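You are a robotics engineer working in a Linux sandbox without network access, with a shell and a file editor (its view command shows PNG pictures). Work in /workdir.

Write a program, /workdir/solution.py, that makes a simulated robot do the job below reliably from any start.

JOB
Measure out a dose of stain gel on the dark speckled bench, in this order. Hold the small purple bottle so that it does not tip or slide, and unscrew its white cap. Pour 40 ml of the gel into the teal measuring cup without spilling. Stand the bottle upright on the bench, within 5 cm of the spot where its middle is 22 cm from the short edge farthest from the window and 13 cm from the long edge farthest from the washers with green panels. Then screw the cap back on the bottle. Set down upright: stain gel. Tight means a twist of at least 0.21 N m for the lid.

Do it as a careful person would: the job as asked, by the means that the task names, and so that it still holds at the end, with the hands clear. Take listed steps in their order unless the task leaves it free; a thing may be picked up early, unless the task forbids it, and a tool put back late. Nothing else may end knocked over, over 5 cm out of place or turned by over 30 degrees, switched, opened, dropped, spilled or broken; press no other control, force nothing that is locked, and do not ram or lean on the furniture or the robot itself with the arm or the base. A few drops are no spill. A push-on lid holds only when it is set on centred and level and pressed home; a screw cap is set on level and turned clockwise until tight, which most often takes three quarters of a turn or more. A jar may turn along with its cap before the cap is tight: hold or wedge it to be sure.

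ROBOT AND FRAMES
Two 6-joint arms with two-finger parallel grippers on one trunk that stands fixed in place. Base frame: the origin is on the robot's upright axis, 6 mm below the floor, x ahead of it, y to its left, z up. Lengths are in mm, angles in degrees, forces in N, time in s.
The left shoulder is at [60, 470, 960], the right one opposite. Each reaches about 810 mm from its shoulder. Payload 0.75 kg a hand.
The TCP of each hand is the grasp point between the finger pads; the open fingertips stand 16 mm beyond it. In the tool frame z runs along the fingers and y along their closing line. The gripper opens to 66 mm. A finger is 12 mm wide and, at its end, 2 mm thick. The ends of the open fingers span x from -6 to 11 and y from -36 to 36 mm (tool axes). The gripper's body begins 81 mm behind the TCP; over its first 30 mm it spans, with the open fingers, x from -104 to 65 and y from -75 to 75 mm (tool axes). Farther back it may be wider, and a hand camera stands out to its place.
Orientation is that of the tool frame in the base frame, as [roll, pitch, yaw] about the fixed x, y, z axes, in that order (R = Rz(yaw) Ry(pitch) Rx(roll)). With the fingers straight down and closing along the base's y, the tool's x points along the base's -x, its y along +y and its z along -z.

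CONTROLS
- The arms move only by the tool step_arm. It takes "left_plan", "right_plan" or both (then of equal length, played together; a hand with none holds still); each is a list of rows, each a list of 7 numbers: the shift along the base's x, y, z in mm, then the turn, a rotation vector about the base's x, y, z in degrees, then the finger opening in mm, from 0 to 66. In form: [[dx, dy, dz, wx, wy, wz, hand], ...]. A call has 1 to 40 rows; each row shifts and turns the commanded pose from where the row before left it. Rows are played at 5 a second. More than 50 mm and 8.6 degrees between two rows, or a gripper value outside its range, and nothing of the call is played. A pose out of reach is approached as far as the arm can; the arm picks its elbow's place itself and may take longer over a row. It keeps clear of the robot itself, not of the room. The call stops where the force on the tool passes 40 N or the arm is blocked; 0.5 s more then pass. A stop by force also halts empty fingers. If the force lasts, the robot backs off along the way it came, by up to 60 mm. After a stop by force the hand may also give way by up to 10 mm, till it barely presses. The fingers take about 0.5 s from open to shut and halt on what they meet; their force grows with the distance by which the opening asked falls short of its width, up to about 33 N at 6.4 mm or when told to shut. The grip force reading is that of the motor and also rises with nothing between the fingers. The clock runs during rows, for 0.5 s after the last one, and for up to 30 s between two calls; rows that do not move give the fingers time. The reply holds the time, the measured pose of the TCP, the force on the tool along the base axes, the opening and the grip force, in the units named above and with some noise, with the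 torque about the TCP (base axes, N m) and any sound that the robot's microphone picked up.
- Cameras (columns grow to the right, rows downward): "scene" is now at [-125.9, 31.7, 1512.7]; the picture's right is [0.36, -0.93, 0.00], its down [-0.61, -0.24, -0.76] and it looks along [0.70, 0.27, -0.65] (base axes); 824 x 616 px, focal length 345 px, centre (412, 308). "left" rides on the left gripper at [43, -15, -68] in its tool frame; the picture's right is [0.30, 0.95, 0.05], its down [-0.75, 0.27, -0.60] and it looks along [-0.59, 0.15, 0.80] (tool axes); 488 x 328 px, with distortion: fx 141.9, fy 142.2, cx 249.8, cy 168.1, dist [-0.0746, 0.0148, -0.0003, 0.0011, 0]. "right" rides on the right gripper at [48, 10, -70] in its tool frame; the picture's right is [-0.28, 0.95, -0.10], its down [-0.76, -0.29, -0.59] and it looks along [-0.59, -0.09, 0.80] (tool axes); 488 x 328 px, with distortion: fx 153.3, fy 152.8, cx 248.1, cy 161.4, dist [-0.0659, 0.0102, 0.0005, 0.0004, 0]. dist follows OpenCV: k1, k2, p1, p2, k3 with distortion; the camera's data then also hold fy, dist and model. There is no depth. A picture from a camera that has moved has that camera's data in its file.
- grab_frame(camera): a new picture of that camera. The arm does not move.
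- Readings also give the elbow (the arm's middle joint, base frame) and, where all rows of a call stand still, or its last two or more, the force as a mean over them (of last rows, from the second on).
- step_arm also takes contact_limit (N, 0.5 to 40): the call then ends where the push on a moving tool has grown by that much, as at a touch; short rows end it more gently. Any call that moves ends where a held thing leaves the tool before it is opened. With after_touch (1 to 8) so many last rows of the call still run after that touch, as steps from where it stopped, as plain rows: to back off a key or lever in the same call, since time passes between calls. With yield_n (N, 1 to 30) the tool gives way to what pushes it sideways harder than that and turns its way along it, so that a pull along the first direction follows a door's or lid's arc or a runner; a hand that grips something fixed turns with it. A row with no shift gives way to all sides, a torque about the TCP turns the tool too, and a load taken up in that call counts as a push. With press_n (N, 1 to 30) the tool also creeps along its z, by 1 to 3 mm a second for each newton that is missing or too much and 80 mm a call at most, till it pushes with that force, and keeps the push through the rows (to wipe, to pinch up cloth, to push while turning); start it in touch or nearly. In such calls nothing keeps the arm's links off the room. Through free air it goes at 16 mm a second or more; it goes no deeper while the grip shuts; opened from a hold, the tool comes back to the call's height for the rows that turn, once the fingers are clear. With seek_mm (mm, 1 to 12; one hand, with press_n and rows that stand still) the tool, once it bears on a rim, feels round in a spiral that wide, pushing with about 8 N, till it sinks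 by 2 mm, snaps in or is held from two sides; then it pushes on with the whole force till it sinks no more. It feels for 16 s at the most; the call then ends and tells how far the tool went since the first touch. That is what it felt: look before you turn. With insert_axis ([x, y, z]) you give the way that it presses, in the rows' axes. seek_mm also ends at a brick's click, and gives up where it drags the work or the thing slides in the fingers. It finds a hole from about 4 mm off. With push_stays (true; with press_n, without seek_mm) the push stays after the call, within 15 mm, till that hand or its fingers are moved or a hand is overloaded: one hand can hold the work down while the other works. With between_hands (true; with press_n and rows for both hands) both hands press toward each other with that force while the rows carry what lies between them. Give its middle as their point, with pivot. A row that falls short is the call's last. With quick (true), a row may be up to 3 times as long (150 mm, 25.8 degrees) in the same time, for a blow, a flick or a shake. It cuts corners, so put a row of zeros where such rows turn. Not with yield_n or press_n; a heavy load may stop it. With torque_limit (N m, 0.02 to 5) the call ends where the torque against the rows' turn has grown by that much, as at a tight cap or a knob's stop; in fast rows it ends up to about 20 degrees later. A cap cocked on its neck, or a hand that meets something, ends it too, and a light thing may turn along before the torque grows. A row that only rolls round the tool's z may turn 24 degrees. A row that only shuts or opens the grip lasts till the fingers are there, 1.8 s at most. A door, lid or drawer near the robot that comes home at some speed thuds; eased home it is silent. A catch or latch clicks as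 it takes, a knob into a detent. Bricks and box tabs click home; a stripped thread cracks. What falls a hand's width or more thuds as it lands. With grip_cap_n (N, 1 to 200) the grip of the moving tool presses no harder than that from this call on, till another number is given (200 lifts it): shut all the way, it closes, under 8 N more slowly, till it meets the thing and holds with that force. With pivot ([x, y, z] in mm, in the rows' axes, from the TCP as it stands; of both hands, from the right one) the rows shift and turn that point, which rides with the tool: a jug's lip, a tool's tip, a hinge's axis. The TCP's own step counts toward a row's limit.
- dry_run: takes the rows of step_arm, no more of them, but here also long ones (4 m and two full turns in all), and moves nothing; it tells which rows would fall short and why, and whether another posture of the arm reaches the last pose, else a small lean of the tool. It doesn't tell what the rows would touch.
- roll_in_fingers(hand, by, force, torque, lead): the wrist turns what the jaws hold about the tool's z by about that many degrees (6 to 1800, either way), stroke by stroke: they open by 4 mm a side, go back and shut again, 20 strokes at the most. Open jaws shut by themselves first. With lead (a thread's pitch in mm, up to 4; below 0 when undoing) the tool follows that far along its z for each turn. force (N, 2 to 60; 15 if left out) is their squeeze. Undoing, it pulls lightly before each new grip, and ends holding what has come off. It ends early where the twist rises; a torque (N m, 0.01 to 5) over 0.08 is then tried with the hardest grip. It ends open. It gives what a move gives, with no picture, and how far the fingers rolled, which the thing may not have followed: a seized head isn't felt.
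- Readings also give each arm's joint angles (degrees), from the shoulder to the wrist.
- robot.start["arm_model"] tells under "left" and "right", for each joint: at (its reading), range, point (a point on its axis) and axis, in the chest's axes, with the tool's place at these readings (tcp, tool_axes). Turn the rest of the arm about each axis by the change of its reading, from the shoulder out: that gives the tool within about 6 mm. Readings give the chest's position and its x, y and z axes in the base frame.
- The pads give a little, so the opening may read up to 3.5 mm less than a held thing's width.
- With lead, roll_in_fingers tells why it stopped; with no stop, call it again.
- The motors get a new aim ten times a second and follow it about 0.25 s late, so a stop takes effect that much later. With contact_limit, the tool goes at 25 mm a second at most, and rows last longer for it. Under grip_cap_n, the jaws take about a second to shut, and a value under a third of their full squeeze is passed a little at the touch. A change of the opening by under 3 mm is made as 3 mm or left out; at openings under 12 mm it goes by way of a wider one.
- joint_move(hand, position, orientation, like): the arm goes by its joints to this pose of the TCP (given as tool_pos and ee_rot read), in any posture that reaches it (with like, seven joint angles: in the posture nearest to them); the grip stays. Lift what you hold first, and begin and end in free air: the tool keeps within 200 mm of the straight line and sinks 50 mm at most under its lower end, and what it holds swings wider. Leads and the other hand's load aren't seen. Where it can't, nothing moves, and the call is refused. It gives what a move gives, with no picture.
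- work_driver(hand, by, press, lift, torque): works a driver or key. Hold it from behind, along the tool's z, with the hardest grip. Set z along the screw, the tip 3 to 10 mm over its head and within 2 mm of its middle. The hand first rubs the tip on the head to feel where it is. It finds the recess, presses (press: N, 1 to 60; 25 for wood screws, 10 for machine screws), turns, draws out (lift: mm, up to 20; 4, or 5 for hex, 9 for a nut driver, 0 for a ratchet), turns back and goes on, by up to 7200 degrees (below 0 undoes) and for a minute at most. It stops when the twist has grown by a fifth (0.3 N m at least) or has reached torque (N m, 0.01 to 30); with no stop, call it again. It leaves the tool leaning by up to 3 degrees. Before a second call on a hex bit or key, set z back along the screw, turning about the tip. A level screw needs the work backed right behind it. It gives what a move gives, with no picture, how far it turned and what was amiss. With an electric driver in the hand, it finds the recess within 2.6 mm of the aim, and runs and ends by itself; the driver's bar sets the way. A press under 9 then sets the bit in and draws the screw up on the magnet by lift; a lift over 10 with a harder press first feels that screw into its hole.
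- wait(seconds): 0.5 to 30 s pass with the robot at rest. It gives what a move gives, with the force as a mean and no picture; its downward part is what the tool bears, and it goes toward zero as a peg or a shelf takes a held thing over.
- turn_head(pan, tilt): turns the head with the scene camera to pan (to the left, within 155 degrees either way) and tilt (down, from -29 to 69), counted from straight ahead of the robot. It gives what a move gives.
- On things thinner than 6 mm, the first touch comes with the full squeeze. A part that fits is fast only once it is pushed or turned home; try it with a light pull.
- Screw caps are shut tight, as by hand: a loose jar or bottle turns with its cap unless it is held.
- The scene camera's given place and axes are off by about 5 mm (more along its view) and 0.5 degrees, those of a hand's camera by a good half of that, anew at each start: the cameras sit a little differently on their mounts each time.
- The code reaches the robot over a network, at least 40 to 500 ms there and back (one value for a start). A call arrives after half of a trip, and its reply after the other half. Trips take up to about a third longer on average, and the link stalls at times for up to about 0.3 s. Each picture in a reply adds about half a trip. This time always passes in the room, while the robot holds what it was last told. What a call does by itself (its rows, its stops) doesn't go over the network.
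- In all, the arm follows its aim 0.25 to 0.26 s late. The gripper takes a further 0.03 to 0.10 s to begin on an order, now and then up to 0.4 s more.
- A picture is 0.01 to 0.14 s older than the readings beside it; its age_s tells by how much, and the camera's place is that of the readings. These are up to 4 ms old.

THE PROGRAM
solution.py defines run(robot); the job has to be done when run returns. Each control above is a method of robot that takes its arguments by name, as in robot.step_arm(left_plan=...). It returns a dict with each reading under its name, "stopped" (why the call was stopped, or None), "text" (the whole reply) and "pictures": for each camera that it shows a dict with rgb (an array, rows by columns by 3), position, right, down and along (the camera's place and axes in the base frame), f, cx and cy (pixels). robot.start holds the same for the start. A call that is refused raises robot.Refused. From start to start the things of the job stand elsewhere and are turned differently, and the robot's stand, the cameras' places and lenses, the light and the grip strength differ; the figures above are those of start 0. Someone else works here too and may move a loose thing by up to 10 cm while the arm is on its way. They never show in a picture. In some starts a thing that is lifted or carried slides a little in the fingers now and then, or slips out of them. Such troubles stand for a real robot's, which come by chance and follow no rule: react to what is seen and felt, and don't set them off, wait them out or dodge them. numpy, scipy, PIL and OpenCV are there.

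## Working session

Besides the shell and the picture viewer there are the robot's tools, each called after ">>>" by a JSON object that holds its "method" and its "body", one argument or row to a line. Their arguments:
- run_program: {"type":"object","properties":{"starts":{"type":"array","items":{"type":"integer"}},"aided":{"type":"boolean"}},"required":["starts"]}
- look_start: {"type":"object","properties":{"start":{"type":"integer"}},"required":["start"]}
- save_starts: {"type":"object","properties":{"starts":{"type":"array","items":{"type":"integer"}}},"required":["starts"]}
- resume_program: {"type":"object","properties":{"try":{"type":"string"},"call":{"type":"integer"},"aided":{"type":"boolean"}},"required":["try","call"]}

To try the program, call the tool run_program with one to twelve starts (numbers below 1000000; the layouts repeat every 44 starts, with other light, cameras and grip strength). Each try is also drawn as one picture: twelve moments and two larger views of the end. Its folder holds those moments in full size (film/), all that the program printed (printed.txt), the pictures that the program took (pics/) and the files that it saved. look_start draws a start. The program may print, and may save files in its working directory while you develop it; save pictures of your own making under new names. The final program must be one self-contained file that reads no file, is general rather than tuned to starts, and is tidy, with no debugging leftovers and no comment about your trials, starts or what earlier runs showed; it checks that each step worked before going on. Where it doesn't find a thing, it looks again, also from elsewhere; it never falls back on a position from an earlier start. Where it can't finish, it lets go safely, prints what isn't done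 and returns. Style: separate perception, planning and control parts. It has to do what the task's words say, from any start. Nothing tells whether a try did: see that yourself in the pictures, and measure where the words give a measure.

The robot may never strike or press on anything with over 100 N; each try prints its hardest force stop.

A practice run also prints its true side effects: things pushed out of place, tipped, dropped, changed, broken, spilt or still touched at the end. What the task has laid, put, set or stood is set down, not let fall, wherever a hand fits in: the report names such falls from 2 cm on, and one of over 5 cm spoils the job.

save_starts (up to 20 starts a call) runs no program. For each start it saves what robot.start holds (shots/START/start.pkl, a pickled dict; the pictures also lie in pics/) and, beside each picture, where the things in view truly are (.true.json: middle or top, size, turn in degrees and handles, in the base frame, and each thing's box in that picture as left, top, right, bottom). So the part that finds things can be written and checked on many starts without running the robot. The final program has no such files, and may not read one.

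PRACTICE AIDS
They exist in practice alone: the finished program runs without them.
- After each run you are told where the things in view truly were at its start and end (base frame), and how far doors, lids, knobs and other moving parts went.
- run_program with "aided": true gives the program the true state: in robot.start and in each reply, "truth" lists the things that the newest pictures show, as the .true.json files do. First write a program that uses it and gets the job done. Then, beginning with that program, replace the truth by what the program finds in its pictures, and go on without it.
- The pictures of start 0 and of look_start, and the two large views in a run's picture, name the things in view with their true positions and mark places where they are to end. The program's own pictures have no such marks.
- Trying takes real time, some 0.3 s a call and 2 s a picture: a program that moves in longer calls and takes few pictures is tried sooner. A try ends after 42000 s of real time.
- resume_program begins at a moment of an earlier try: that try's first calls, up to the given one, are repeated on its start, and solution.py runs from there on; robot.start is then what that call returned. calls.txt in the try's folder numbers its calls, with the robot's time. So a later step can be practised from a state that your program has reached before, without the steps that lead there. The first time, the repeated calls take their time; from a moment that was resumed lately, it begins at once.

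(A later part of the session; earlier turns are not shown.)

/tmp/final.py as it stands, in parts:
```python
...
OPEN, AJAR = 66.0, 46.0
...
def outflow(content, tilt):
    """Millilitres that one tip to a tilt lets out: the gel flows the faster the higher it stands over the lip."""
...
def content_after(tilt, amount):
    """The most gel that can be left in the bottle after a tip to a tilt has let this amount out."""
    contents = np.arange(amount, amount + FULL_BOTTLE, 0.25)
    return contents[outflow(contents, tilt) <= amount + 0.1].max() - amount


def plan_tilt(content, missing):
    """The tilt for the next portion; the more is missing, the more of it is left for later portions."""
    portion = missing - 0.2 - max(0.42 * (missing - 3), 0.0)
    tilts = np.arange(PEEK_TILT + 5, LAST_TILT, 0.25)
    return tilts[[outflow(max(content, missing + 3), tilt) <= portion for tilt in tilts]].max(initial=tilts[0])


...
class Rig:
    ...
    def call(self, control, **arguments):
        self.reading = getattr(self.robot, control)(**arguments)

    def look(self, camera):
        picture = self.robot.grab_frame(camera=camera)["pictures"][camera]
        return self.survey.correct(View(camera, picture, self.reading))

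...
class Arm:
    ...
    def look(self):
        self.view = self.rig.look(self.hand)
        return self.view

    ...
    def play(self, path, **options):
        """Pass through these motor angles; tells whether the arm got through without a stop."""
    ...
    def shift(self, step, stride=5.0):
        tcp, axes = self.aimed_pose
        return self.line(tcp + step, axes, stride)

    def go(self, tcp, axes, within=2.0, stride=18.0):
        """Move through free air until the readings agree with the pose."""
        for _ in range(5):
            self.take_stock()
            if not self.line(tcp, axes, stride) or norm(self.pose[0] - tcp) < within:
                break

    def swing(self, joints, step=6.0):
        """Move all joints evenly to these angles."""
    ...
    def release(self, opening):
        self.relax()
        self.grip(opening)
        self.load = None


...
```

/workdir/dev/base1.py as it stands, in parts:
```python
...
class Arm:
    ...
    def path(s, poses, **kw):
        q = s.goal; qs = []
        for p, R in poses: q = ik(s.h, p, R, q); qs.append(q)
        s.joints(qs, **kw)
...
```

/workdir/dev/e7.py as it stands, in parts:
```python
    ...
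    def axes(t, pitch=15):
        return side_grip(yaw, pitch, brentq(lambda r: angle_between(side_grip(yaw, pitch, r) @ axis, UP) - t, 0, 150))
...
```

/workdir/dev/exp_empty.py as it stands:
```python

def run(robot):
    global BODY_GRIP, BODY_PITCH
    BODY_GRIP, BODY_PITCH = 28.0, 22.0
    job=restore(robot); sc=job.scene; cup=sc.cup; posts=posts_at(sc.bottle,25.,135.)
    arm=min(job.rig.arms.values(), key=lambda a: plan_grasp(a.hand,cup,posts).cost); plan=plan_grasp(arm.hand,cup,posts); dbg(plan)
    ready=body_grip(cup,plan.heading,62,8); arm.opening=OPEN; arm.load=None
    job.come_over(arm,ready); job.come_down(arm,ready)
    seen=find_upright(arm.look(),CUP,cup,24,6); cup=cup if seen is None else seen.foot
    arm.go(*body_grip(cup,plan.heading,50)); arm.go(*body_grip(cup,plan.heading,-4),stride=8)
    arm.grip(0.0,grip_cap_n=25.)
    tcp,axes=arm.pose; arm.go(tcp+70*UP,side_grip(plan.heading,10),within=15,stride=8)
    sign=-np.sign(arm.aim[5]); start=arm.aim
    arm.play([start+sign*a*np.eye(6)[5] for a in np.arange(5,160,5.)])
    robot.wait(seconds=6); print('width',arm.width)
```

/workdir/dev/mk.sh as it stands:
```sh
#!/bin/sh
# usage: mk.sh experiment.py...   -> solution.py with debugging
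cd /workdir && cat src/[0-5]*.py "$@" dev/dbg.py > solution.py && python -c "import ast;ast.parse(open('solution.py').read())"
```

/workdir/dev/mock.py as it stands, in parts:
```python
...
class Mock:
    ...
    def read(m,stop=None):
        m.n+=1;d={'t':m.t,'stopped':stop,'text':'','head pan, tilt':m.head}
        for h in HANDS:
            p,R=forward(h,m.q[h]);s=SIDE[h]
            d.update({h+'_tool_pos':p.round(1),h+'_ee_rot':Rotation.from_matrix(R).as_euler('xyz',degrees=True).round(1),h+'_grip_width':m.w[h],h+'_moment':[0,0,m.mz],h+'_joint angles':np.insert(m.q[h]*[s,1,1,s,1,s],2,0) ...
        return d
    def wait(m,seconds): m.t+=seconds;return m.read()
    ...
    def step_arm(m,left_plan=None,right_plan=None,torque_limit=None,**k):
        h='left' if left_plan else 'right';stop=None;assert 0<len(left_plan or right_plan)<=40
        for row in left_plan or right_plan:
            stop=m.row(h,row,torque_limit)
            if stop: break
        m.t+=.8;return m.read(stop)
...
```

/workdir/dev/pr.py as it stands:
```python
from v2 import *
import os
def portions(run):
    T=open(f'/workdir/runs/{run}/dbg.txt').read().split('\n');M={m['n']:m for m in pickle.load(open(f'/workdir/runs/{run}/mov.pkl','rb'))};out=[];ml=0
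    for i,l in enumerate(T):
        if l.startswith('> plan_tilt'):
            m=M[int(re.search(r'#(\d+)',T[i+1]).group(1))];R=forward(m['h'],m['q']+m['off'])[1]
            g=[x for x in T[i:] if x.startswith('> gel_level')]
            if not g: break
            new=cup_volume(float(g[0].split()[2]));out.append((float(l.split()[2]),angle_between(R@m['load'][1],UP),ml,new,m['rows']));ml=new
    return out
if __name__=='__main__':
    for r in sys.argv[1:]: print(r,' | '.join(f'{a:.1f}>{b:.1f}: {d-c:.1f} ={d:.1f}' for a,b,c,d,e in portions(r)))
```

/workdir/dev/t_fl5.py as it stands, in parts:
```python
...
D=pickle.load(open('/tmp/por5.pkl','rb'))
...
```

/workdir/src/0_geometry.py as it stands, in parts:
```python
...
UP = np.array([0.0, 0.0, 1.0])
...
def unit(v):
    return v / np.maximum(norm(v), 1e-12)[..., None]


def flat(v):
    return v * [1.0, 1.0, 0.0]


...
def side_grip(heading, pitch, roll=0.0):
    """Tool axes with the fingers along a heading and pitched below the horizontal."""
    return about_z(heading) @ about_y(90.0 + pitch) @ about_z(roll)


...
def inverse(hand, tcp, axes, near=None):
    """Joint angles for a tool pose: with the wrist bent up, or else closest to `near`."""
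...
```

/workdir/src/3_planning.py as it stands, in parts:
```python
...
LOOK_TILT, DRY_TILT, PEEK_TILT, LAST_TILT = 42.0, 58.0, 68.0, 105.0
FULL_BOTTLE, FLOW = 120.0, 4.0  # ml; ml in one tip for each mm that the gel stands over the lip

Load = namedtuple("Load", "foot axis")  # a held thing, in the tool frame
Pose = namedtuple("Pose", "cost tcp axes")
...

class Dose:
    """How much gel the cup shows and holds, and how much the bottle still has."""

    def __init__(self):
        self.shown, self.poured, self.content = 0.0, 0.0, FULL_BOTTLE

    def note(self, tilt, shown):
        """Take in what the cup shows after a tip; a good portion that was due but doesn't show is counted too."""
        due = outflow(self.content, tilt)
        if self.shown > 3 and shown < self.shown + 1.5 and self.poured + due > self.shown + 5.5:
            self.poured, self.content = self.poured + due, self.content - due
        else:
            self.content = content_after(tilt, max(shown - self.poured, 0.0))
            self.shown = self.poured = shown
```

>>> {"method": "resume_program", "body": {
  "try": "027_start67",
  "call": 321,
  "aided": false
}}

```text
start 67: the program ran to its end; ended at 582 s after 13 calls; force stops 0; side effects: measure tipped; spilled 36 ml or g; measure was pushed out of place; measure is still touched; something was spilt; picture: runs/030_start67/film.png
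truly, at the start (base frame, mm): stain gel bottle middle [463.0, -158.0, 945.0], turned -98.0 degrees; measuring cup middle [596.0, -488.0, 919.0], turned -7.0 degrees; folding bench top top [1137.0, -536.0, 881.0], turned -42.0 degrees; lid middle [463.0, -158.0, 1002.0], turned -39.0 degrees
truly, at the end (base frame, mm): stain gel bottle middle [451.0, -275.0, 945.0], turned -137.0 degrees; measuring cup middle [593.0, -484.0, 975.0], turned 33.0 degrees; folding bench top top [1137.0, -536.0, 881.0], turned -42.0 degrees; sponge middle [808.0, -451.0, 898.0]; lid middle [451.0, -275.0, 1002.0], turned -147.0 degrees; blank card drawer middle [562.0, -369.0, 719.0], slid to 0.0 (shut 0.0, open 300.0); detergent pod middle [735.0, -217.0, 895.0], turned -63.0 degrees; detergent pod middle [706.0, -166.0, 895.0], turned -61.0 degrees; detergent pod middle [783.0, -196.0, 895.0], turned -62.0 degrees; pod tub middle [735.0, -159.0, 904.0], turned -65.0 degrees; detergent pod middle [757.0, -153.0, 895.0], turned -67.0 degrees; detergent pod middle [688.0, -121.0, 895.0], turned -64.0 degrees; detergent pod middle [737.0, -103.0, 895.0], turned -68.0 degrees
truly, parts that move: blank card drawer slides from 0 (shut) to 300 (open) mm: 0 at the start, 0 to 0 on the way, 0 at the end
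width 54.4
```

```bash
cd /workdir; cat dev/exp_empty.py > /tmp/exp2.py; cat >> /tmp/exp2.py <<'E'
    robot.wait(seconds=15)
    for k in range(3):
        robot.step_arm(**{arm.hand+'_plan': [[0,0,70,0,0,0,0],[0,0,0,0,0,0,0],[0,0,-70,0,0,0,0],[0,0,70,0,0,0,0],[0,0,-35,0,0,0,0],[0,0,-35,0,0,0,0]]}, quick=True)
    job.rig.call('wait',seconds=5)
    arm.play([start+sign*a*np.eye(6)[5] for a in np.arange(150,-1,-5.)])
    arm.go(tcp+8*UP,axes,within=3,stride=8); arm.shift(-12*UP,stride=3); arm.release(OPEN)
    arm.go(tcp-75*unit(flat(axes[:,2]))+10*UP,axes,within=10); arm.shift(130*UP,stride=15)
    for pitch in (25,):
        ax=side_grip(plan.heading,pitch,90*sign); eye=cup+165*UP-70*unit(flat(ax[:,2]))
        arm.swing(inverse(arm.hand,eye-ax@arm.view.mount[0],ax)); v=arm.look(); cv2.imwrite('inside.png',v.rgb[...,::-1])
E
sh dev/mk.sh /tmp/state.py /tmp/exp2.py
```

```text
(no output)
```

>>> {"method": "resume_program", "body": {
  "try": "027_start67",
  "call": 321,
  "aided": false
}}

```text
start 67: the program ran to its end; ended at 634 s after 30 calls; force stops 0; side effects: spilled 39 ml or g; something was spilt; picture: runs/031_start67/film.png
truly, at the start (base frame, mm): stain gel bottle middle [463.0, -158.0, 945.0], turned -98.0 degrees; measuring cup middle [596.0, -488.0, 919.0], turned -7.0 degrees; folding bench top top [1137.0, -536.0, 881.0], turned -42.0 degrees; lid middle [463.0, -158.0, 1002.0], turned -39.0 degrees
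truly, at the end (base frame, mm): stain gel bottle middle [451.0, -275.0, 945.0], turned -137.0 degrees; measuring cup middle [599.0, -487.0, 919.0], turned -8.0 degrees; folding bench top top [1137.0, -536.0, 881.0], turned -42.0 degrees; lid middle [451.0, -275.0, 1002.0], turned -147.0 degrees; sponge middle [808.0, -451.0, 898.0]; detergent pod middle [735.0, -217.0, 895.0], turned -63.0 degrees; blank card drawer middle [562.0, -369.0, 719.0], slid to 0.0 (shut 0.0, open 300.0); detergent pod middle [706.0, -166.0, 895.0], turned -61.0 degrees; detergent pod middle [783.0, -196.0, 895.0], turned -62.0 degrees; pod tub middle [735.0, -159.0, 904.0], turned -65.0 degrees; detergent pod middle [757.0, -153.0, 895.0], turned -67.0 degrees; detergent pod middle [688.0, -121.0, 895.0], turned -64.0 degrees; detergent pod middle [737.0, -103.0, 895.0], turned -68.0 degrees; yellow cleaning cloth middle [562.0, -19.0, 882.0], its own corners [[553.0, -149.0, 883.0], [689.0, -7.0, 883.0], [575.0, 105.0, 882.0], [439.0, -38.0, 882.0]], 100% lying open; lid middle [898.0, -121.0, 1072.0], turned -4.0 degrees; opened detergent bottle middle [898.0, -121.0, 980.0], turned -4.0 degrees
truly, parts that move: blank card drawer slides from 0 (shut) to 300 (open) mm: 0 at the start, 0 to 0 on the way, 0 at the end
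width 54.0
```

View /workdir/runs/031_start67/inside.png

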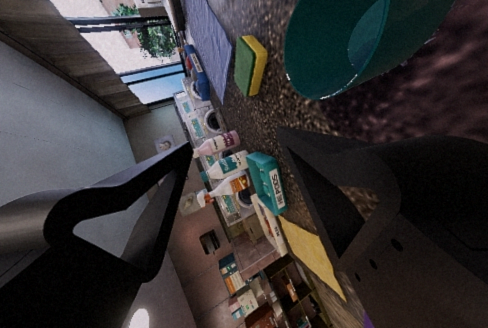

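```bash
cd /workdir/dev; rm /tmp/por5.pkl; cat > /tmp/x.py <<'E'
import sys; sys.path.insert(0,'/workdir/dev')
from t_fl5 import *
for r,P in D.items():
    for k,(a,t,c,d,_) in enumerate(P[:-1]):
        if d<3: continue
        left=content_after(t,max(d-c,0)); e=outflow(left,P[k+1][1])
        if e>2.6 and P[k+1][3]-d<1.5:
            p,l,ts=d+e,left-e,[]
            while p<38.7:
                x=plan_tilt(l,40-p)-.35;o=outflow(l,x);p+=o;l-=o;ts.append(round(float(x),1))
                if len(ts)>4: break
            print(r,f'due {e:.1f}',' | '.join(f'{b:.1f}:{d:.1f}' for a,b,c,d,e in P[k:]),'if counted:',ts)
E
python /tmp/x.py
```

```text
018_start39 due 3.3 90.4:34.2 | 89.1:35.5 | 89.8:37.7 | 89.3:39.0 if counted: [88.9, 88.9, 88.9, 88.9, 88.9]
022_start31 due 4.4 87.2:31.3 | 87.1:31.7 | 88.2:37.3 | 88.2:38.5 | 88.1:39.0 if counted: [87.2, 87.2, 87.2, 87.2, 87.2]
022_start33 due 6.7 91.4:27.0 | 90.5:26.2 | 93.0:26.2 | 94.7:46.4 if counted: [90.9, 90.9, 90.9, 90.9, 90.9]
022_start33 due 8.0 90.5:26.2 | 93.0:26.2 | 94.7:46.4 if counted: [93.4, 93.4, 93.4, 93.4, 93.4]
022_start43 due 5.1 89.8:31.7 | 88.8:32.5 | 89.9:37.3 | 90.1:38.5 | 90.0:41.2 if counted: [88.7, 88.7, 88.7, 88.4, 88.4]
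027_start318 due 6.1 91.2:30.8 | 90.9:30.8 | 91.2:31.3 if counted: [90.7, 90.7, 90.7, 90.7, 90.7]
027_start871 due 2.9 94.7:32.5 | 95.3:33.4 | 95.6:37.7 | 96.0:38.1 | 96.0:39.4 if counted: [95.9, 96.2, 96.2, 96.2, 96.2]
```

```bash
cd /workdir/dev; python - <<'E'
s=open('/workdir/src/3_planning.py').read()
s=s[:s.index('class Dose:')]+'''class Dose:
    """How much gel the cup shows, how much more was due without showing, and what the bottle still has."""

    def __init__(self):
        self.shown, self.unseen, self.content = 0.0, 0.0, FULL_BOTTLE

    @property
    def poured(self):
        """Gel that doesn't show counts once it is more than the flow can be misjudged by."""
        return self.shown + (self.unseen if self.unseen > FLOW_DOUBT else 0.0)

    def note(self, tilt, shown):
        """Take in what the cup shows after a tip to a tilt."""
        due, rise = outflow(self.content, tilt), max(shown - self.shown, 0.0)
        if self.shown > 3 and rise < 1.5 and self.unseen + due > 3.5:
            self.unseen, self.content = self.unseen + due, self.content - due
        else:
            share = due / (due + self.unseen) if self.unseen else 1.0
            self.shown, self.unseen, self.content = shown, 0.0, content_after(tilt, share * rise)
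'''
s=s.replace("stands over the lip\n","stands over the lip\nFLOW_DOUBT = 5.5  # ml\n",1)
open('/workdir/src/3_planning.py','w').write(s)
E
cd ..; grep -n "FLOW_DOUBT" src/*.py; sh dev/mk.sh; cd dev; timeout 500 python mock.py 5 23 2>&1 | tail -4 | cut -c1-160
cat > /tmp/x.py <<'E'
import sys; sys.path.insert(0,'/workdir/dev')
from t_fl5 import *
for r in ('027_start318','022_start33','022_start43','022_start31','027_start67'):
    d=Dose();o=[]
    for a,t,c,s,_ in D[r]: d.note(t,s);o.append(f'{t:.1f}:{d.poured:.1f}>{plan_tilt(d.content,40-d.poured):.1f}')
    print(r,*o[1:])
E
python /tmp/x.py; cd ..; cat src/[0-5]*.py > solution.py
python - <<'E'
import ast,re,collections
s=open('/workdir/solution.py').read();t=ast.parse(s)
names=[n.name for n in ast.walk(t) if isinstance(n,(ast.FunctionDef,ast.ClassDef))]+[x.id for n in t.body if isinstance(n,ast.Assign) for g in n.targets for x in ast.walk(g) if isinstance(x,ast.Name)]
print('unused',[n for n in set(names) if len(re.findall(r'\b'+n+r'\b',s))<2], 'long',sum(len(l)>120 for l in s.split('\n')), [l for l in s.split('\n') if re.search(r'\b(truth|dbg|pickle|open\(|imwrite|print)\b',l)])
E
```

```text
src/3_planning.py:14:FLOW_DOUBT = 5.5  # ml
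src/3_planning.py:295:        return self.shown + (self.unseen if self.unseen > FLOW_DOUBT else 0.0)
5 t479 n288 p64 ml41.6 sp0 goal6 ang0 {'missneck': (-4, 208), 'bottlel': (-1, 209), 'hands': (-6, 214)} The cup holds about 41 ml. 24s
23 t501 n308 p74 ml40.8 sp0 goal19 ang0 {'missneck': (-4, 238), 'bottlel': (-1, 239)} The cup holds about 40 ml. 27s
027_start318 86.8:10.1>91.0 91.2:30.8>90.8 90.9:37.0>91.0 91.2:39.7>90.8
022_start33 84.8:0.0>92.0 91.4:27.0>91.0 90.5:33.7>91.2 93.0:43.9>73.0 94.7:46.4>73.0
022_start43 85.6:8.5>90.2 89.8:31.7>89.0 88.8:31.7>90.0 89.9:37.3>90.2 90.1:38.5>90.2 90.0:41.2>73.0
022_start31 85.2:18.3>87.0 87.2:31.3>87.5 87.1:31.3>88.2 88.2:37.3>88.5 88.2:38.5>88.2 88.1:39.0>88.2
027_start67 85.5:0.0>92.8 92.7:11.4>94.5 94.2:26.2>95.2 94.9:31.3>95.8 95.7:36.0>96.2 95.8:36.4>96.5 96.1:36.8>96.5 96.3:37.7>96.5 95.9:39.0>96.2
unused ['__setitem__', '__getitem__', 'run'] long 0 ['                    print(f"Not done: {task} ({trouble}).")', '    print(f"The cup holds about {job.dose.poured:.0f} ml.")']
```

>>> {"method": "run_program", "body": {
  "starts": [1012,2027,3040,4011,5025,6042,7012,8028,9044,10066,20059,30049],
  "aided": false
}}

```text
start 1012: the program ran to its end; ended at 516 s after 278 calls; force stops 0; side effects: none; picture: runs/032_start1012/film.png
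truly, at the start (base frame, mm): stain gel bottle middle [497.0, -44.0, 950.0], turned 31.0 degrees; measuring cup middle [635.0, -12.0, 923.0], turned -123.0 degrees; folding bench top top [1213.0, 114.0, 886.0], turned -4.0 degrees; lid middle [497.0, -44.0, 1006.0], turned 31.0 degrees; yellow cleaning cloth middle [442.0, 165.0, 887.0], its own corners [[515.0, 57.0, 888.0], [534.0, 253.0, 887.0], [376.0, 270.0, 887.0], [357.0, 74.0, 887.0]], 100% lying open; dolly peg middle [421.0, 321.0, 897.0], turned -9.0 degrees; dolly peg middle [425.0, 347.0, 897.0], turned -9.0 degrees; dolly peg middle [429.0, 373.0, 897.0], turned -9.0 degrees; dolly peg middle [524.0, 305.0, 897.0], turned 171.0 degrees; detergent pod middle [598.0, 166.0, 899.0], turned -30.0 degrees; dolly peg middle [433.0, 398.0, 897.0], turned -9.0 degrees; peg tray middle [481.0, 365.0, 903.0], turned -9.0 degrees; dolly peg middle [528.0, 331.0, 897.0], turned 171.0 degrees; dolly peg middle [437.0, 424.0, 897.0], turned -9.0 degrees
truly, at the end (base frame, mm): stain gel bottle middle [514.0, -118.0, 950.0], turned 22.0 degrees; measuring cup middle [635.0, -12.0, 923.0], turned -123.0 degrees; folding bench top top [1213.0, 114.0, 886.0], turned -4.0 degrees; spray bottle trigger middle [649.0, 482.0, 1111.0], turned to -0.0 degrees (shut 0.0, open 20.0); spray bottle middle [678.0, 460.0, 1021.0], turned -38.0 degrees; dolly peg middle [437.0, 424.0, 897.0], turned -9.0 degrees; dolly peg middle [433.0, 398.0, 897.0], turned -9.0 degrees; dolly peg middle [540.0, 408.0, 897.0], turned 171.0 degrees; dolly peg middle [429.0, 373.0, 897.0], turned -9.0 degrees; peg tray middle [481.0, 365.0, 903.0], turned -9.0 degrees; dolly peg middle [536.0, 382.0, 897.0], turned 171.0 degrees; dolly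 peg middle [532.0, 356.0, 897.0], turned 171.0 degrees; dolly peg middle [425.0, 347.0, 897.0], turned -9.0 degrees; dolly peg middle [528.0, 331.0, 897.0], turned 171.0 degrees; dolly peg middle [421.0, 321.0, 897.0], turned -9.0 degrees; dolly peg middle [524.0, 305.0, 897.0], turned 171.0 degrees
truly, parts that move: spray bottle trigger turns from 0 (shut) to 20 (open) degrees: -0 at the start, -0 to -0 on the way, -0 at the end
The cup holds about 39 ml.

start 2027: the program ran to its end; ended at 451 s after 264 calls; force stops 0; side effects: none; picture: runs/032_start2027/film.png
truly, at the start (base frame, mm): stain gel bottle middle [399.0, -110.0, 946.0], turned -73.0 degrees; measuring cup middle [618.0, -65.0, 919.0], turned -163.0 degrees; folding bench top top [1172.0, 224.0, 882.0], turned 3.0 degrees; lid middle [399.0, -110.0, 1003.0], turned -32.0 degrees; dolly peg middle [387.0, 430.0, 893.0], turned -25.0 degrees; dolly peg middle [399.0, 454.0, 893.0], turned -25.0 degrees; dolly peg middle [376.0, 407.0, 893.0], turned -25.0 degrees; dolly peg middle [410.0, 477.0, 893.0], turned -25.0 degrees; dolly peg middle [421.0, 501.0, 893.0], turned -25.0 degrees; spray bottle trigger middle [586.0, 534.0, 1107.0], turned to -0.0 degrees (shut 0.0, open 20.0); peg tray middle [446.0, 431.0, 899.0], turned -25.0 degrees; dolly peg middle [482.0, 385.0, 893.0], turned 155.0 degrees; dolly peg middle [494.0, 409.0, 893.0], turned 155.0 degrees; dolly peg middle [471.0, 362.0, 893.0], turned 155.0 degrees; dolly peg middle [505.0, 432.0, 893.0], turned 155.0 degrees; dolly peg middle [516.0, 456.0, 893.0], turned 155.0 degrees
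truly, at the end (base frame, mm): stain gel bottle middle [504.0, -82.0, 946.0], turned -62.0 degrees; measuring cup middle [618.0, -65.0, 919.0], turned -163.0 degrees; folding bench top top [1172.0, 224.0, 882.0], turned 3.0 degrees; spray bottle trigger middle [586.0, 534.0, 1107.0], turned to -0.0 degrees (shut 0.0, open 20.0); spray bottle middle [615.0, 511.0, 1017.0], turned -39.0 degrees; lid middle [707.0, 373.0, 1072.0], turned 48.0 degrees; dolly peg middle [516.0, 456.0, 893.0], turned 155.0 degrees; dolly peg middle [505.0, 432.0, 893.0], turned 155.0 degrees; peg tray middle [446.0, 431.0, 899.0], turned -25.0 degrees; dolly peg middle [421.0, 501.0, 893.0], turned -25.0 degrees; dolly peg middle [410.0, 477.0, 893.0], turned -25.0 degrees; dolly peg middle [494.0, 409.0, 893.0], turned 155.0 degrees; dolly peg middle [399.0, 454.0, 893.0], turned -25.0 degrees; dolly peg middle [482.0, 385.0, 893.0], turned 155.0 degrees; dolly peg middle [387.0, 430.0, 893.0], turned -25.0 degrees; dolly peg middle [471.0, 362.0, 893.0], turned 155.0 degrees
truly, parts that move: spray bottle trigger turns from 0 (shut) to 20 (open) degrees: -0 at the start, -0 to -0 on the way, -0 at the end
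The cup holds about 40 ml.

start 3040: the program ran to its end; ended at 449 s after 235 calls; force stops 0; side effects: none; picture: runs/032_start3040/film.png
truly, at the start (base frame, mm): stain gel bottle middle [388.0, 132.0, 953.0], turned -178.0 degrees; measuring cup middle [694.0, 114.0, 927.0], turned -116.0 degrees; folding bench top top [1143.0, 360.0, 889.0], turned 1.0 degrees; lid middle [388.0, 132.0, 1010.0], turned -167.0 degrees; yellow cleaning cloth middle [371.0, 348.0, 890.0], its own corners [[452.0, 247.0, 891.0], [455.0, 443.0, 890.0], [296.0, 448.0, 890.0], [293.0, 251.0, 890.0]], 100% lying open; detergent pod middle [527.0, 360.0, 903.0], turned 47.0 degrees; detergent pod middle [564.0, 324.0, 903.0], turned 51.0 degrees; dolly peg middle [387.0, 524.0, 900.0], turned 28.0 degrees; detergent pod middle [564.0, 400.0, 903.0], turned 48.0 degrees; pod tub middle [578.0, 383.0, 912.0], turned 50.0 degrees; detergent pod middle [597.0, 360.0, 903.0], turned 54.0 degrees; dolly peg middle [375.0, 546.0, 900.0], turned 28.0 degrees
truly, at the end (base frame, mm): stain gel bottle middle [465.0, 73.0, 953.0], turned -172.0 degrees; measuring cup middle [694.0, 114.0, 927.0], turned -116.0 degrees; folding bench top top [1143.0, 360.0, 889.0], turned 1.0 degrees; lid middle [698.0, 521.0, 1080.0], turned -4.0 degrees; dolly peg middle [387.0, 524.0, 900.0], turned 28.0 degrees; dolly peg middle [480.0, 573.0, 900.0], turned -152.0 degrees; detergent pod middle [564.0, 400.0, 903.0], turned 48.0 degrees; detergent pod middle [591.0, 442.0, 903.0], turned 54.0 degrees; detergent pod middle [527.0, 360.0, 903.0], turned 47.0 degrees; spray bottle middle [597.0, 676.0, 1024.0], turned -25.0 degrees; opened detergent bottle middle [698.0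, 521.0, 988.0], turned -4.0 degrees; dolly peg middle [375.0, 546.0, 900.0], turned 28.0 degrees; dolly peg middle [468.0, 596.0, 900.0], turned -152.0 degrees; pod tub middle [578.0, 383.0, 912.0], turned 50.0 degrees; peg tray middle [409.0, 594.0, 907.0], turned 28.0 degrees; dolly peg middle [363.0, 569.0, 900.0], turned 28.0 degrees
truly, parts that move: spray bottle trigger turns from 0 (shut) to 20 (open) degrees: -0 at the start, -0 to -0 on the way, -0 at the end; blank card drawer slides from 0 (shut) to 300 (open) mm: 54.7 at the start, 54.7 to 54.7 on the way, 54.7 at the end
Not done: pouring 40 ml (the cup holds 44 ml).
The cup holds about 44 ml.

start 4011: the program ran to its end; ended at 455 s after 239 calls; force stops 0; side effects: none; picture: runs/032_start4011/film.png
truly, at the start (base frame, mm): stain gel bottle middle [360.0, 116.0, 943.0], turned 4.0 degrees; measuring cup middle [675.0, 74.0, 916.0], turned 79.0 degrees; folding bench top top [1163.0, 324.0, 879.0], turned 0.0 degrees; lid middle [360.0, 116.0, 999.0], turned 4.0 degrees; yellow cleaning cloth middle [390.0, 326.0, 879.0], its own corners [[470.0, 222.0, 880.0], [476.0, 419.0, 880.0], [317.0, 426.0, 879.0], [311.0, 230.0, 879.0]], 100% lying open; detergent pod middle [568.0, 263.0, 892.0], turned -6.0 degrees; detergent pod middle [578.0, 315.0, 892.0], turned -10.0 degrees; detergent pod middle [616.0, 255.0, 892.0], turned -3.0 degrees; dolly peg middle [465.0, 503.0, 890.0], turned 148.0 degrees; pod tub middle [625.0, 283.0, 901.0], turned -7.0 degrees; detergent pod middle [632.0, 305.0, 892.0], turned -9.0 degrees
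truly, at the end (base frame, mm): stain gel bottle middle [475.0, 44.0, 943.0], turned 13.0 degrees; measuring cup middle [675.0, 74.0, 916.0], turned 79.0 degrees; folding bench top top [1163.0, 324.0, 879.0], turned 0.0 degrees; lid middle [715.0, 490.0, 1069.0], turned -1.0 degrees; dolly peg middle [479.0, 525.0, 890.0], turned 148.0 degrees; spray bottle middle [621.0, 642.0, 1013.0], turned -30.0 degrees; dolly peg middle [493.0, 547.0, 890.0], turned 148.0 degrees; dolly peg middle [507.0, 569.0, 890.0], turned 148.0 degrees; peg tray middle [448.0, 574.0, 896.0], turned -32.0 degrees; dolly peg middle [520.0, 591.0, 890.0], turned 148.0 degrees; dolly peg middle [376.0, 558.0, 890.0], turned -32.0 degrees; opened detergent bottle middle [715.0, 490.0, 978.0], turned -1.0 degrees; dolly peg middle [390.0, 580.0, 890.0], turned -32.0 degrees; dolly peg middle [404.0, 602.0, 890.0], turned -32.0 degrees; dolly peg middle [417.0, 624.0, 890.0], turned -32.0 degrees; dolly peg middle [431.0, 646.0, 890.0], turned -32.0 degrees
truly, parts that move: spray bottle trigger turns from 0 (shut) to 20 (open) degrees: -0 at the start, -0 to -0 on the way, -0 at the end
The cup holds about 40 ml.

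start 5025: the program crashed; ended at 144 s after 98 calls; force stops 0; side effects: stain bottle is still touched; picture: runs/032_start5025/film.png
truly, at the start (base frame, mm): stain gel bottle middle [495.0, -21.0, 947.0], turned 117.0 degrees; measuring cup middle [626.0, -67.0, 920.0], turned -149.0 degrees; folding bench top top [1200.0, -186.0, 883.0], turned -42.0 degrees; lid middle [495.0, -21.0, 1004.0], turned -170.0 degrees
truly, at the end (base frame, mm): stain gel bottle middle [495.0, -21.0, 947.0], turned 117.0 degrees; measuring cup middle [626.0, -67.0, 920.0], turned -149.0 degrees; folding bench top top [1200.0, -186.0, 883.0], turned -42.0 degrees; lid middle [495.0, -21.0, 1004.0], turned -170.0 degrees; detergent pod middle [686.0, 132.0, 896.0], turned -51.0 degrees; detergent pod middle [724.0, 88.0, 896.0], turned -52.0 degrees; detergent pod middle [660.0, 174.0, 896.0], turned -53.0 degrees; blank card drawer middle [625.0, -19.0, 720.0], slid to 0.0 (shut 0.0, open 300.0); pod tub middle [713.0, 145.0, 905.0], turned -54.0 degrees; detergent pod middle [733.0, 155.0, 896.0], turned -56.0 degrees; detergent pod middle [704.0, 200.0, 896.0], turned -57.0 degrees; detergent pod middle [767.0, 118.0, 896.0], turned -51.0 degrees; yellow cleaning cloth middle [626.0, 331.0, 884.0], its own corners [[616.0, 201.0, 885.0], [752.0, 343.0, 884.0], [639.0, 455.0, 884.0], [503.0, 312.0, 884.0]], 100% lying open; dolly peg middle [755.0, 495.0, 894.0], turned -55.0 degrees; dolly peg middle [776.0, 510.0, 894.0], turned -55.0 degrees
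truly, parts that move: blank card drawer slides from 0 (shut) to 300 (open) mm: 0 at the start, 0 to 0 on the way, 0 at the end
Not done: unscrewing the cap (the bench's corner isn't to be seen).
Not done: pouring 40 ml (the bottle isn't open).
Traceback (most recent call last):
  File "solution.py", line 1876, in run
    step()
    ~~~~^^
  File "solution.py", line 1816, in stand_at_goal
    where = self.holder.hand, self.scene.goal, self.scene.posts
                              ^^^^^^^^^^^^^^^
  File "solution.py", line 1235, in goal
    return self.corner + self.survey.room @ GOAL
           ~~~~~~~~~~~~^~~~~~~~~~~~~~~~~~~~~~~~~
TypeError: unsupported operand type(s) for +: 'NoneType' and 'float'

start 6042: the program ran to its end; ended at 443 s after 273 calls; force stops 0; side effects: none; picture: runs/032_start6042/film.png
truly, at the start (base frame, mm): stain gel bottle middle [415.0, 77.0, 943.0], turned 101.0 degrees; measuring cup middle [686.0, -102.0, 917.0], turned -104.0 degrees; folding bench top top [1204.0, -234.0, 880.0], turned -45.0 degrees; lid middle [415.0, 77.0, 1000.0], turned 101.0 degrees
truly, at the end (base frame, mm): stain gel bottle middle [525.0, 59.0, 943.0], turned 84.0 degrees; measuring cup middle [686.0, -102.0, 917.0], turned -104.0 degrees; folding bench top top [1204.0, -234.0, 880.0], turned -45.0 degrees; yellow cleaning cloth middle [660.0, 314.0, 880.0], its own corners [[643.0, 185.0, 881.0], [786.0, 319.0, 881.0], [680.0, 437.0, 880.0], [536.0, 302.0, 880.0]], 100% lying open; dolly peg middle [799.0, 463.0, 890.0], turned -49.0 degrees
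truly, parts that move: blank card drawer slides from 0 (shut) to 300 (open) mm: 0 at the start, 0 to 0 on the way, 0 at the end
The cup holds about 41 ml.

start 7012: the program ran to its end; ended at 616 s after 336 calls; force stops 0; side effects: none; picture: runs/032_start7012/film.png
truly, at the start (base frame, mm): stain gel bottle middle [574.0, 41.0, 942.0], turned 92.0 degrees; measuring cup middle [667.0, 78.0, 916.0], turned -157.0 degrees; folding bench top top [1192.0, 296.0, 878.0], turned 6.0 degrees; yellow cleaning cloth middle [423.0, 219.0, 879.0], its own corners [[512.0, 124.0, 880.0], [499.0, 321.0, 880.0], [340.0, 312.0, 879.0], [354.0, 116.0, 879.0]], 100% lying open; lid middle [574.0, 41.0, 999.0], turned 92.0 degrees; dolly peg middle [365.0, 393.0, 889.0], turned 4.0 degrees; dolly peg middle [364.0, 419.0, 889.0], turned 4.0 degrees; dolly peg middle [362.0, 445.0, 889.0], turned 4.0 degrees; detergent pod middle [565.0, 223.0, 892.0], turned 24.0 degrees; detergent pod middle [585.0, 175.0, 892.0], turned 28.0 degrees; dolly peg middle [360.0, 471.0, 889.0], turned 4.0 degrees; dolly peg middle [470.0, 400.0, 889.0], turned -176.0 degrees; peg tray middle [414.0, 449.0, 896.0], turned 4.0 degrees
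truly, at the end (base frame, mm): stain gel bottle middle [545.0, -42.0, 942.0], turned 61.0 degrees; measuring cup middle [667.0, 78.0, 916.0], turned -157.0 degrees; folding bench top top [1192.0, 296.0, 878.0], turned 6.0 degrees; spray bottle middle [625.0, 562.0, 1013.0], turned -26.0 degrees; lid middle [731.0, 405.0, 1069.0], turned 21.0 degrees; dolly peg middle [465.0, 478.0, 889.0], turned -176.0 degrees; dolly peg middle [467.0, 452.0, 889.0], turned -176.0 degrees; dolly peg middle [463.0, 504.0, 889.0], turned -176.0 degrees; dolly peg middle [468.0, 426.0, 889.0], turned -176.0 degrees; dolly peg middle [470.0, 400.0, 889.0], turned -176.0 degrees; peg tray middle [414.0, 449.0, 896.0], turned 4.0 degrees; dolly peg middle [360.0, 471.0, 889.0], turned 4.0 degrees; dolly peg middle [362.0, 445.0, 889.0], turned 4.0 degrees; dolly peg middle [358.0, 497.0, 889.0], turned 4.0 degrees; dolly peg middle [364.0, 419.0, 889.0], turned 4.0 degrees; dolly peg middle [365.0, 393.0, 889.0], turned 4.0 degrees
truly, parts that move: spray bottle trigger turns from 0 (shut) to 20 (open) degrees: -0 at the start, -0 to -0 on the way, -0 at the end; blank card drawer slides from 0 (shut) to 300 (open) mm: 0 at the start, 0 to 0 on the way, 0 at the end
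The cup holds about 39 ml.

start 8028: the program ran to its end; ended at 500 s after 306 calls; force stops 0; side effects: none; picture: runs/032_start8028/film.png
truly, at the start (base frame, mm): stain gel bottle middle [347.0, -55.0, 937.0], turned -13.0 degrees; measuring cup middle [520.0, -134.0, 911.0], turned 140.0 degrees; folding bench top top [1169.0, 271.0, 874.0], turned 4.0 degrees; lid middle [347.0, -55.0, 995.0], turned 55.0 degrees; dolly peg middle [354.0, 463.0, 884.0], turned -23.0 degrees; dolly peg middle [344.0, 439.0, 884.0], turned -23.0 degrees; dolly peg middle [364.0, 487.0, 884.0], turned -23.0 degrees; dolly peg middle [374.0, 511.0, 884.0], turned -23.0 degrees; dolly peg middle [384.0, 535.0, 884.0], turned -23.0 degrees; spray bottle trigger middle [569.0, 585.0, 1099.0], turned to -0.0 degrees (shut 0.0, open 20.0); peg tray middle [412.0, 467.0, 891.0], turned -23.0 degrees; dolly peg middle [450.0, 422.0, 884.0], turned 157.0 degrees; dolly peg middle [440.0, 398.0, 884.0], turned 157.0 degrees; dolly peg middle [461.0, 446.0, 884.0], turned 157.0 degrees; dolly peg middle [471.0, 470.0, 884.0], turned 157.0 degrees; dolly peg middle [481.0, 494.0, 884.0], turned 157.0 degrees
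truly, at the end (base frame, mm): stain gel bottle middle [475.0, -31.0, 937.0], turned -63.0 degrees; measuring cup middle [520.0, -134.0, 911.0], turned 140.0 degrees; folding bench top top [1169.0, 271.0, 874.0], turned 4.0 degrees; lid middle [699.0, 407.0, 1064.0], turned 31.0 degrees; spray bottle middle [592.0, 556.0, 1008.0], turned -52.0 degrees; dolly peg middle [471.0, 470.0, 884.0], turned 157.0 degrees; dolly peg middle [461.0, 446.0, 884.0], turned 157.0 degrees; dolly peg middle [481.0, 494.0, 884.0], turned 157.0 degrees; dolly peg middle [450.0, 422.0, 884.0], turned 157.0 degrees; peg tray middle [412.0, 467.0, 891.0], turned -23.0 degrees; dolly peg middle [440.0, 398.0, 884.0], turned 157.0 degrees; dolly peg middle [374.0, 511.0, 884.0], turned -23.0 degrees; dolly peg middle [364.0, 487.0, 884.0], turned -23.0 degrees; dolly peg middle [384.0, 535.0, 884.0], turned -23.0 degrees; opened detergent bottle middle [699.0, 407.0, 972.0], turned 31.0 degrees; dolly peg middle [354.0, 463.0, 884.0], turned -23.0 degrees
truly, parts that move: spray bottle trigger turns from 0 (shut) to 20 (open) degrees: -0 at the start, -0 to -0 on the way, -0 at the end
The cup holds about 41 ml.

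start 9044: the program ran to its end; ended at 526 s after 281 calls; force stops 0; side effects: none; picture: runs/032_start9044/film.png
truly, at the start (base frame, mm): stain gel bottle middle [481.0, -58.0, 954.0], turned 162.0 degrees; measuring cup middle [610.0, 97.0, 927.0], turned 173.0 degrees; folding bench top top [1160.0, 285.0, 890.0], turned 3.0 degrees; lid middle [481.0, -58.0, 1010.0], turned 162.0 degrees; yellow cleaning cloth middle [389.0, 244.0, 891.0], its own corners [[474.0, 146.0, 891.0], [469.0, 342.0, 891.0], [310.0, 341.0, 891.0], [315.0, 144.0, 891.0]], 100% lying open; detergent pod middle [575.0, 193.0, 903.0], turned 29.0 degrees; detergent pod middle [555.0, 241.0, 903.0], turned 25.0 degrees
truly, at the end (base frame, mm): stain gel bottle middle [487.0, -30.0, 954.0], turned 170.0 degrees; measuring cup middle [610.0, 97.0, 927.0], turned 173.0 degrees; folding bench top top [1160.0, 285.0, 890.0], turned 3.0 degrees; spray bottle trigger middle [557.0, 572.0, 1115.0], turned to -0.0 degrees (shut 0.0, open 20.0); lid middle [697.0, 431.0, 1080.0], turned 48.0 degrees; spray bottle middle [592.0, 580.0, 1025.0], turned 13.0 degrees; dolly peg middle [449.0, 485.0, 901.0], turned -176.0 degrees; dolly peg middle [447.0, 511.0, 901.0], turned -176.0 degrees; dolly peg middle [445.0, 537.0, 901.0], turned -176.0 degrees; dolly peg middle [443.0, 563.0, 901.0], turned -176.0 degrees; peg tray middle [392.0, 533.0, 907.0], turned 4.0 degrees; dolly peg middle [441.0, 589.0, 901.0], turned -176.0 degrees; opened detergent bottle middle [697.0, 431.0, 989.0], turned 48.0 degrees; dolly peg middle [344.0, 477.0, 901.0], turned 4.0 degrees; dolly peg middle [342.0, 503.0, 901.0], turned 4.0 degrees; dolly peg middle [340.0, 529.0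, 901.0], turned 4.0 degrees
truly, parts that move: spray bottle trigger turns from 0 (shut) to 20 (open) degrees: -0 at the start, -0 to -0 on the way, -0 at the end
The cup holds about 39 ml.

start 10066: the program ran to its end; ended at 568 s after 303 calls; force stops 0; side effects: none; picture: runs/032_start10066/film.png
truly, at the start (base frame, mm): stain gel bottle middle [568.0, 114.0, 934.0], turned -175.0 degrees; measuring cup middle [620.0, 8.0, 908.0], turned 116.0 degrees; folding bench top top [1150.0, 314.0, 870.0], turned -1.0 degrees; lid middle [568.0, 114.0, 991.0], turned -175.0 degrees; yellow cleaning cloth middle [377.0, 333.0, 871.0], its own corners [[454.0, 228.0, 872.0], [465.0, 425.0, 871.0], [307.0, 436.0, 871.0], [296.0, 239.0, 871.0]], 100% lying open; detergent pod middle [551.0, 269.0, 884.0], turned 28.0 degrees; detergent pod middle [531.0, 317.0, 884.0], turned 24.0 degrees; detergent pod middle [595.0, 289.0, 884.0], turned 31.0 degrees; pod tub middle [587.0, 317.0, 893.0], turned 27.0 degrees; detergent pod middle [581.0, 339.0, 884.0], turned 25.0 degrees; dolly peg middle [458.0, 496.0, 881.0], turned 155.0 degrees; dolly peg middle [363.0, 541.0, 881.0], turned -25.0 degrees
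truly, at the end (base frame, mm): stain gel bottle middle [464.0, 55.0, 934.0], turned 163.0 degrees; measuring cup middle [620.0, 8.0, 908.0], turned 116.0 degrees; folding bench top top [1150.0, 314.0, 870.0], turned -1.0 degrees; lid middle [693.0, 493.0, 1061.0], turned 41.0 degrees; dolly peg middle [458.0, 496.0, 881.0], turned 155.0 degrees; dolly peg middle [469.0, 519.0, 881.0], turned 155.0 degrees; dolly peg middle [480.0, 543.0, 881.0], turned 155.0 degrees; opened detergent bottle middle [693.0, 493.0, 969.0], turned 41.0 degrees; spray bottle middle [616.0, 653.0, 1005.0], turned 16.0 degrees; dolly peg middle [491.0, 566.0, 881.0], turned 155.0 degrees; peg tray middle [432.0, 565.0, 888.0], turned -25.0 degrees; dolly peg middle [502.0, 590.0, 881.0], turned 155.0 degrees; dolly peg middle [363.0, 541.0, 881.0], turned -25.0 degrees; dolly peg middle [374.0, 564.0, 881.0], turned -25.0 degrees; detergent pod middle [531.0, 317.0, 884.0], turned 24.0 degrees; detergent pod middle [581.0, 339.0, 884.0], turned 25.0 degrees
truly, parts that move: spray bottle trigger turns from 0 (shut) to 20 (open) degrees: -0 at the start, -0 to -0 on the way, -0 at the end; blank card drawer slides from 0 (shut) to 300 (open) mm: 0 at the start, 0 to 0 on the way, 0 at the end
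The cup holds about 39 ml.

start 20059: the program ran to its end; ended at 625 s after 341 calls; force stops 0; side effects: none; picture: runs/032_start20059/film.png
truly, at the start (base frame, mm): stain gel bottle middle [490.0, -487.0, 942.0], turned -178.0 degrees; measuring cup middle [403.0, -690.0, 916.0], turned -161.0 degrees; folding bench top top [693.0, -1144.0, 879.0], turned -84.0 degrees; lid middle [490.0, -487.0, 999.0], turned -178.0 degrees
truly, at the end (base frame, mm): stain gel bottle middle [351.0, -498.0, 942.0], turned 115.0 degrees; measuring cup middle [403.0, -690.0, 916.0], turned -161.0 degrees; folding bench top top [693.0, -1144.0, 879.0], turned -84.0 degrees; lid middle [351.0, -498.0, 999.0], turned 124.0 degrees; detergent pod middle [603.0, -576.0, 892.0], turned -72.0 degrees; detergent pod middle [644.0, -519.0, 892.0], turned -79.0 degrees; pod tub middle [632.0, -574.0, 901.0], turned -76.0 degrees; yellow cleaning cloth middle [610.0, -376.0, 879.0], its own corners [[516.0, -466.0, 880.0], [712.0, -451.0, 880.0], [702.0, -292.0, 879.0], [506.0, -308.0, 879.0]], 100% lying open; detergent pod middle [654.0, -572.0, 892.0], turned -78.0 degrees; detergent pod middle [621.0, -631.0, 892.0], turned -73.0 degrees; detergent pod middle [672.0, -619.0, 892.0], turned -72.0 degrees; lid middle [816.0, -676.0, 1069.0], turned -49.0 degrees
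truly, parts that move: blank card drawer slides from 0 (shut) to 300 (open) mm: 0 at the start, 0 to 0 on the way, 0 at the end; spray bottle trigger turns from 0 (shut) to 20 (open) degrees: -0 at the start, -0 to -0 on the way, -0 at the end
The cup holds about 38 ml.

start 30049: the program ran to its end; ended at 564 s after 336 calls; force stops 0; side effects: none; picture: runs/032_start30049/film.png
truly, at the start (base frame, mm): stain gel bottle middle [437.0, -447.0, 942.0], turned -141.0 degrees; measuring cup middle [335.0, -649.0, 916.0], turned -41.0 degrees; folding bench top top [635.0, -1107.0, 878.0], turned -93.0 degrees; lid middle [437.0, -447.0, 999.0], turned -141.0 degrees; detergent pod middle [599.0, -541.0, 892.0], turned -126.0 degrees; detergent pod middle [566.0, -588.0, 892.0], turned -128.0 degrees; detergent pod middle [633.0, -504.0, 892.0], turned -129.0 degrees; pod tub middle [618.0, -563.0, 901.0], turned -130.0 degrees; yellow cleaning cloth middle [674.0, -336.0, 879.0], its own corners [[567.0, -410.0, 880.0], [764.0, -426.0, 880.0], [779.0, -268.0, 879.0], [582.0, -252.0, 879.0]], 100% lying open
truly, at the end (base frame, mm): stain gel bottle middle [381.0, -412.0, 942.0], turned 145.0 degrees; measuring cup middle [335.0, -649.0, 916.0], turned -41.0 degrees; folding bench top top [635.0, -1107.0, 878.0], turned -93.0 degrees; lid middle [381.0, -412.0, 999.0], turned 120.0 degrees; detergent pod middle [566.0, -588.0, 892.0], turned -128.0 degrees; detergent pod middle [633.0, -504.0, 892.0], turned -129.0 degrees; pod tub middle [618.0, -563.0, 901.0], turned -130.0 degrees; detergent pod middle [633.0, -580.0, 892.0], turned -132.0 degrees; detergent pod middle [605.0, -622.0, 892.0], turned -127.0 degrees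; detergent pod middle [670.0, -541.0, 892.0], turned -133.0 degrees; yellow cleaning cloth middle [674.0, -336.0, 879.0], its own corners [[567.0, -410.0, 880.0], [764.0, -426.0, 880.0], [779.0, -268.0, 879.0], [582.0, -252.0, 879.0]], 100% lying open; lid middle [805.0, -664.0, 1069.0], turned -62.0 degrees
truly, parts that move: blank card drawer slides from 0 (shut) to 300 (open) mm: 0 at the start, 0 to 0 on the way, 0 at the end
The cup holds about 39 ml.
```

```bash
cd /workdir; ls runs/032_start5025/pics/*.png | sed 's/.*\///;s/.png//;s/scene/s/;s/left/l/;s/right/r/' | tr '\n' ' '; cat runs/032_start5025/pics/$(ls runs/032_start5025/pics | grep left.json | head -1) | tr -d ' \n' | cut -c1-420; echo; head -20 dev/cf.py | cut -c1-170; python - <<'E'
import cv2,glob,numpy as np
f=sorted(glob.glob('/workdir/runs/032_start5025/pics/*scene.png'))
print(len(f))
ims=[cv2.putText(cv2.resize(cv2.imread(x),(330,246),interpolation=cv2.INTER_AREA),x[-13:-10],(5,20),0,.7,(0,255,255),2) for x in f[3:12]]
cv2.imwrite('/tmp/a.png',np.vstack([np.hstack(ims[i:i+3]) for i in (0,3,6)]))
E
```

```text
000_l 000_r 000_s 009_s 011_s 013_s 015_s 017_s 019_s 021_s 022_l 025_l 027_l 030_l 032_l 035_l 037_l 041_s 043_s 045_s 047_s 049_s 051_s 053_s 055_s 056_r 059_r 061_r 064_r 066_r 069_r 071_r 075_s 077_s 079_s 081_s 083_s 085_s 087_s 089_s 091_s 093_s 096_s 097_r 102_r 107_r 109_r {"position":[219.0,103.9,1232.0],"right":[-0.1761,0.9844,0.0009],"down":[0.7959,0.1419,0.5885],"along":[0.5792,0.1043,-0.8084],"f":170.6,"cx":236.2,"cy":162.9,"fy":170.9,"dist":[-0.0629,0.0363,0.0003,-0.0021,0],"model":"radial","age_s":0.02}

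from lib import *
def views(r):
    out={}
    for l in pickle.load(open(f'/workdir/runs/{r}/log.pkl','rb')):
        v=View(l['cam'],l['r']['pictures'][l['cam']],l['rd']);v.origin,v.axes=l['origin'],l['axes'];v.l=l;out[l['n']]=v
    return out
def up(im): return np.ascontiguousarray(im[::-1,::-1])
if __name__=='__main__':
    V=views('013_start30');ims=[]
    for n in (51,55,69):
        s=fit_outline(V[n],SHUT_BOTTLE,np.array([440.4,-162.8,877.8]),slack=3,lean=1);print(n,s.foot,s.axis*57,s.score,V[n].focal,V[n].mount[0])
        ims.append(label(up(draw(V[n],[(SHUT_BOTTLE,s)],1.6,.7))[:,130:650].copy(),n))
    sheet(ims,3)
27
```

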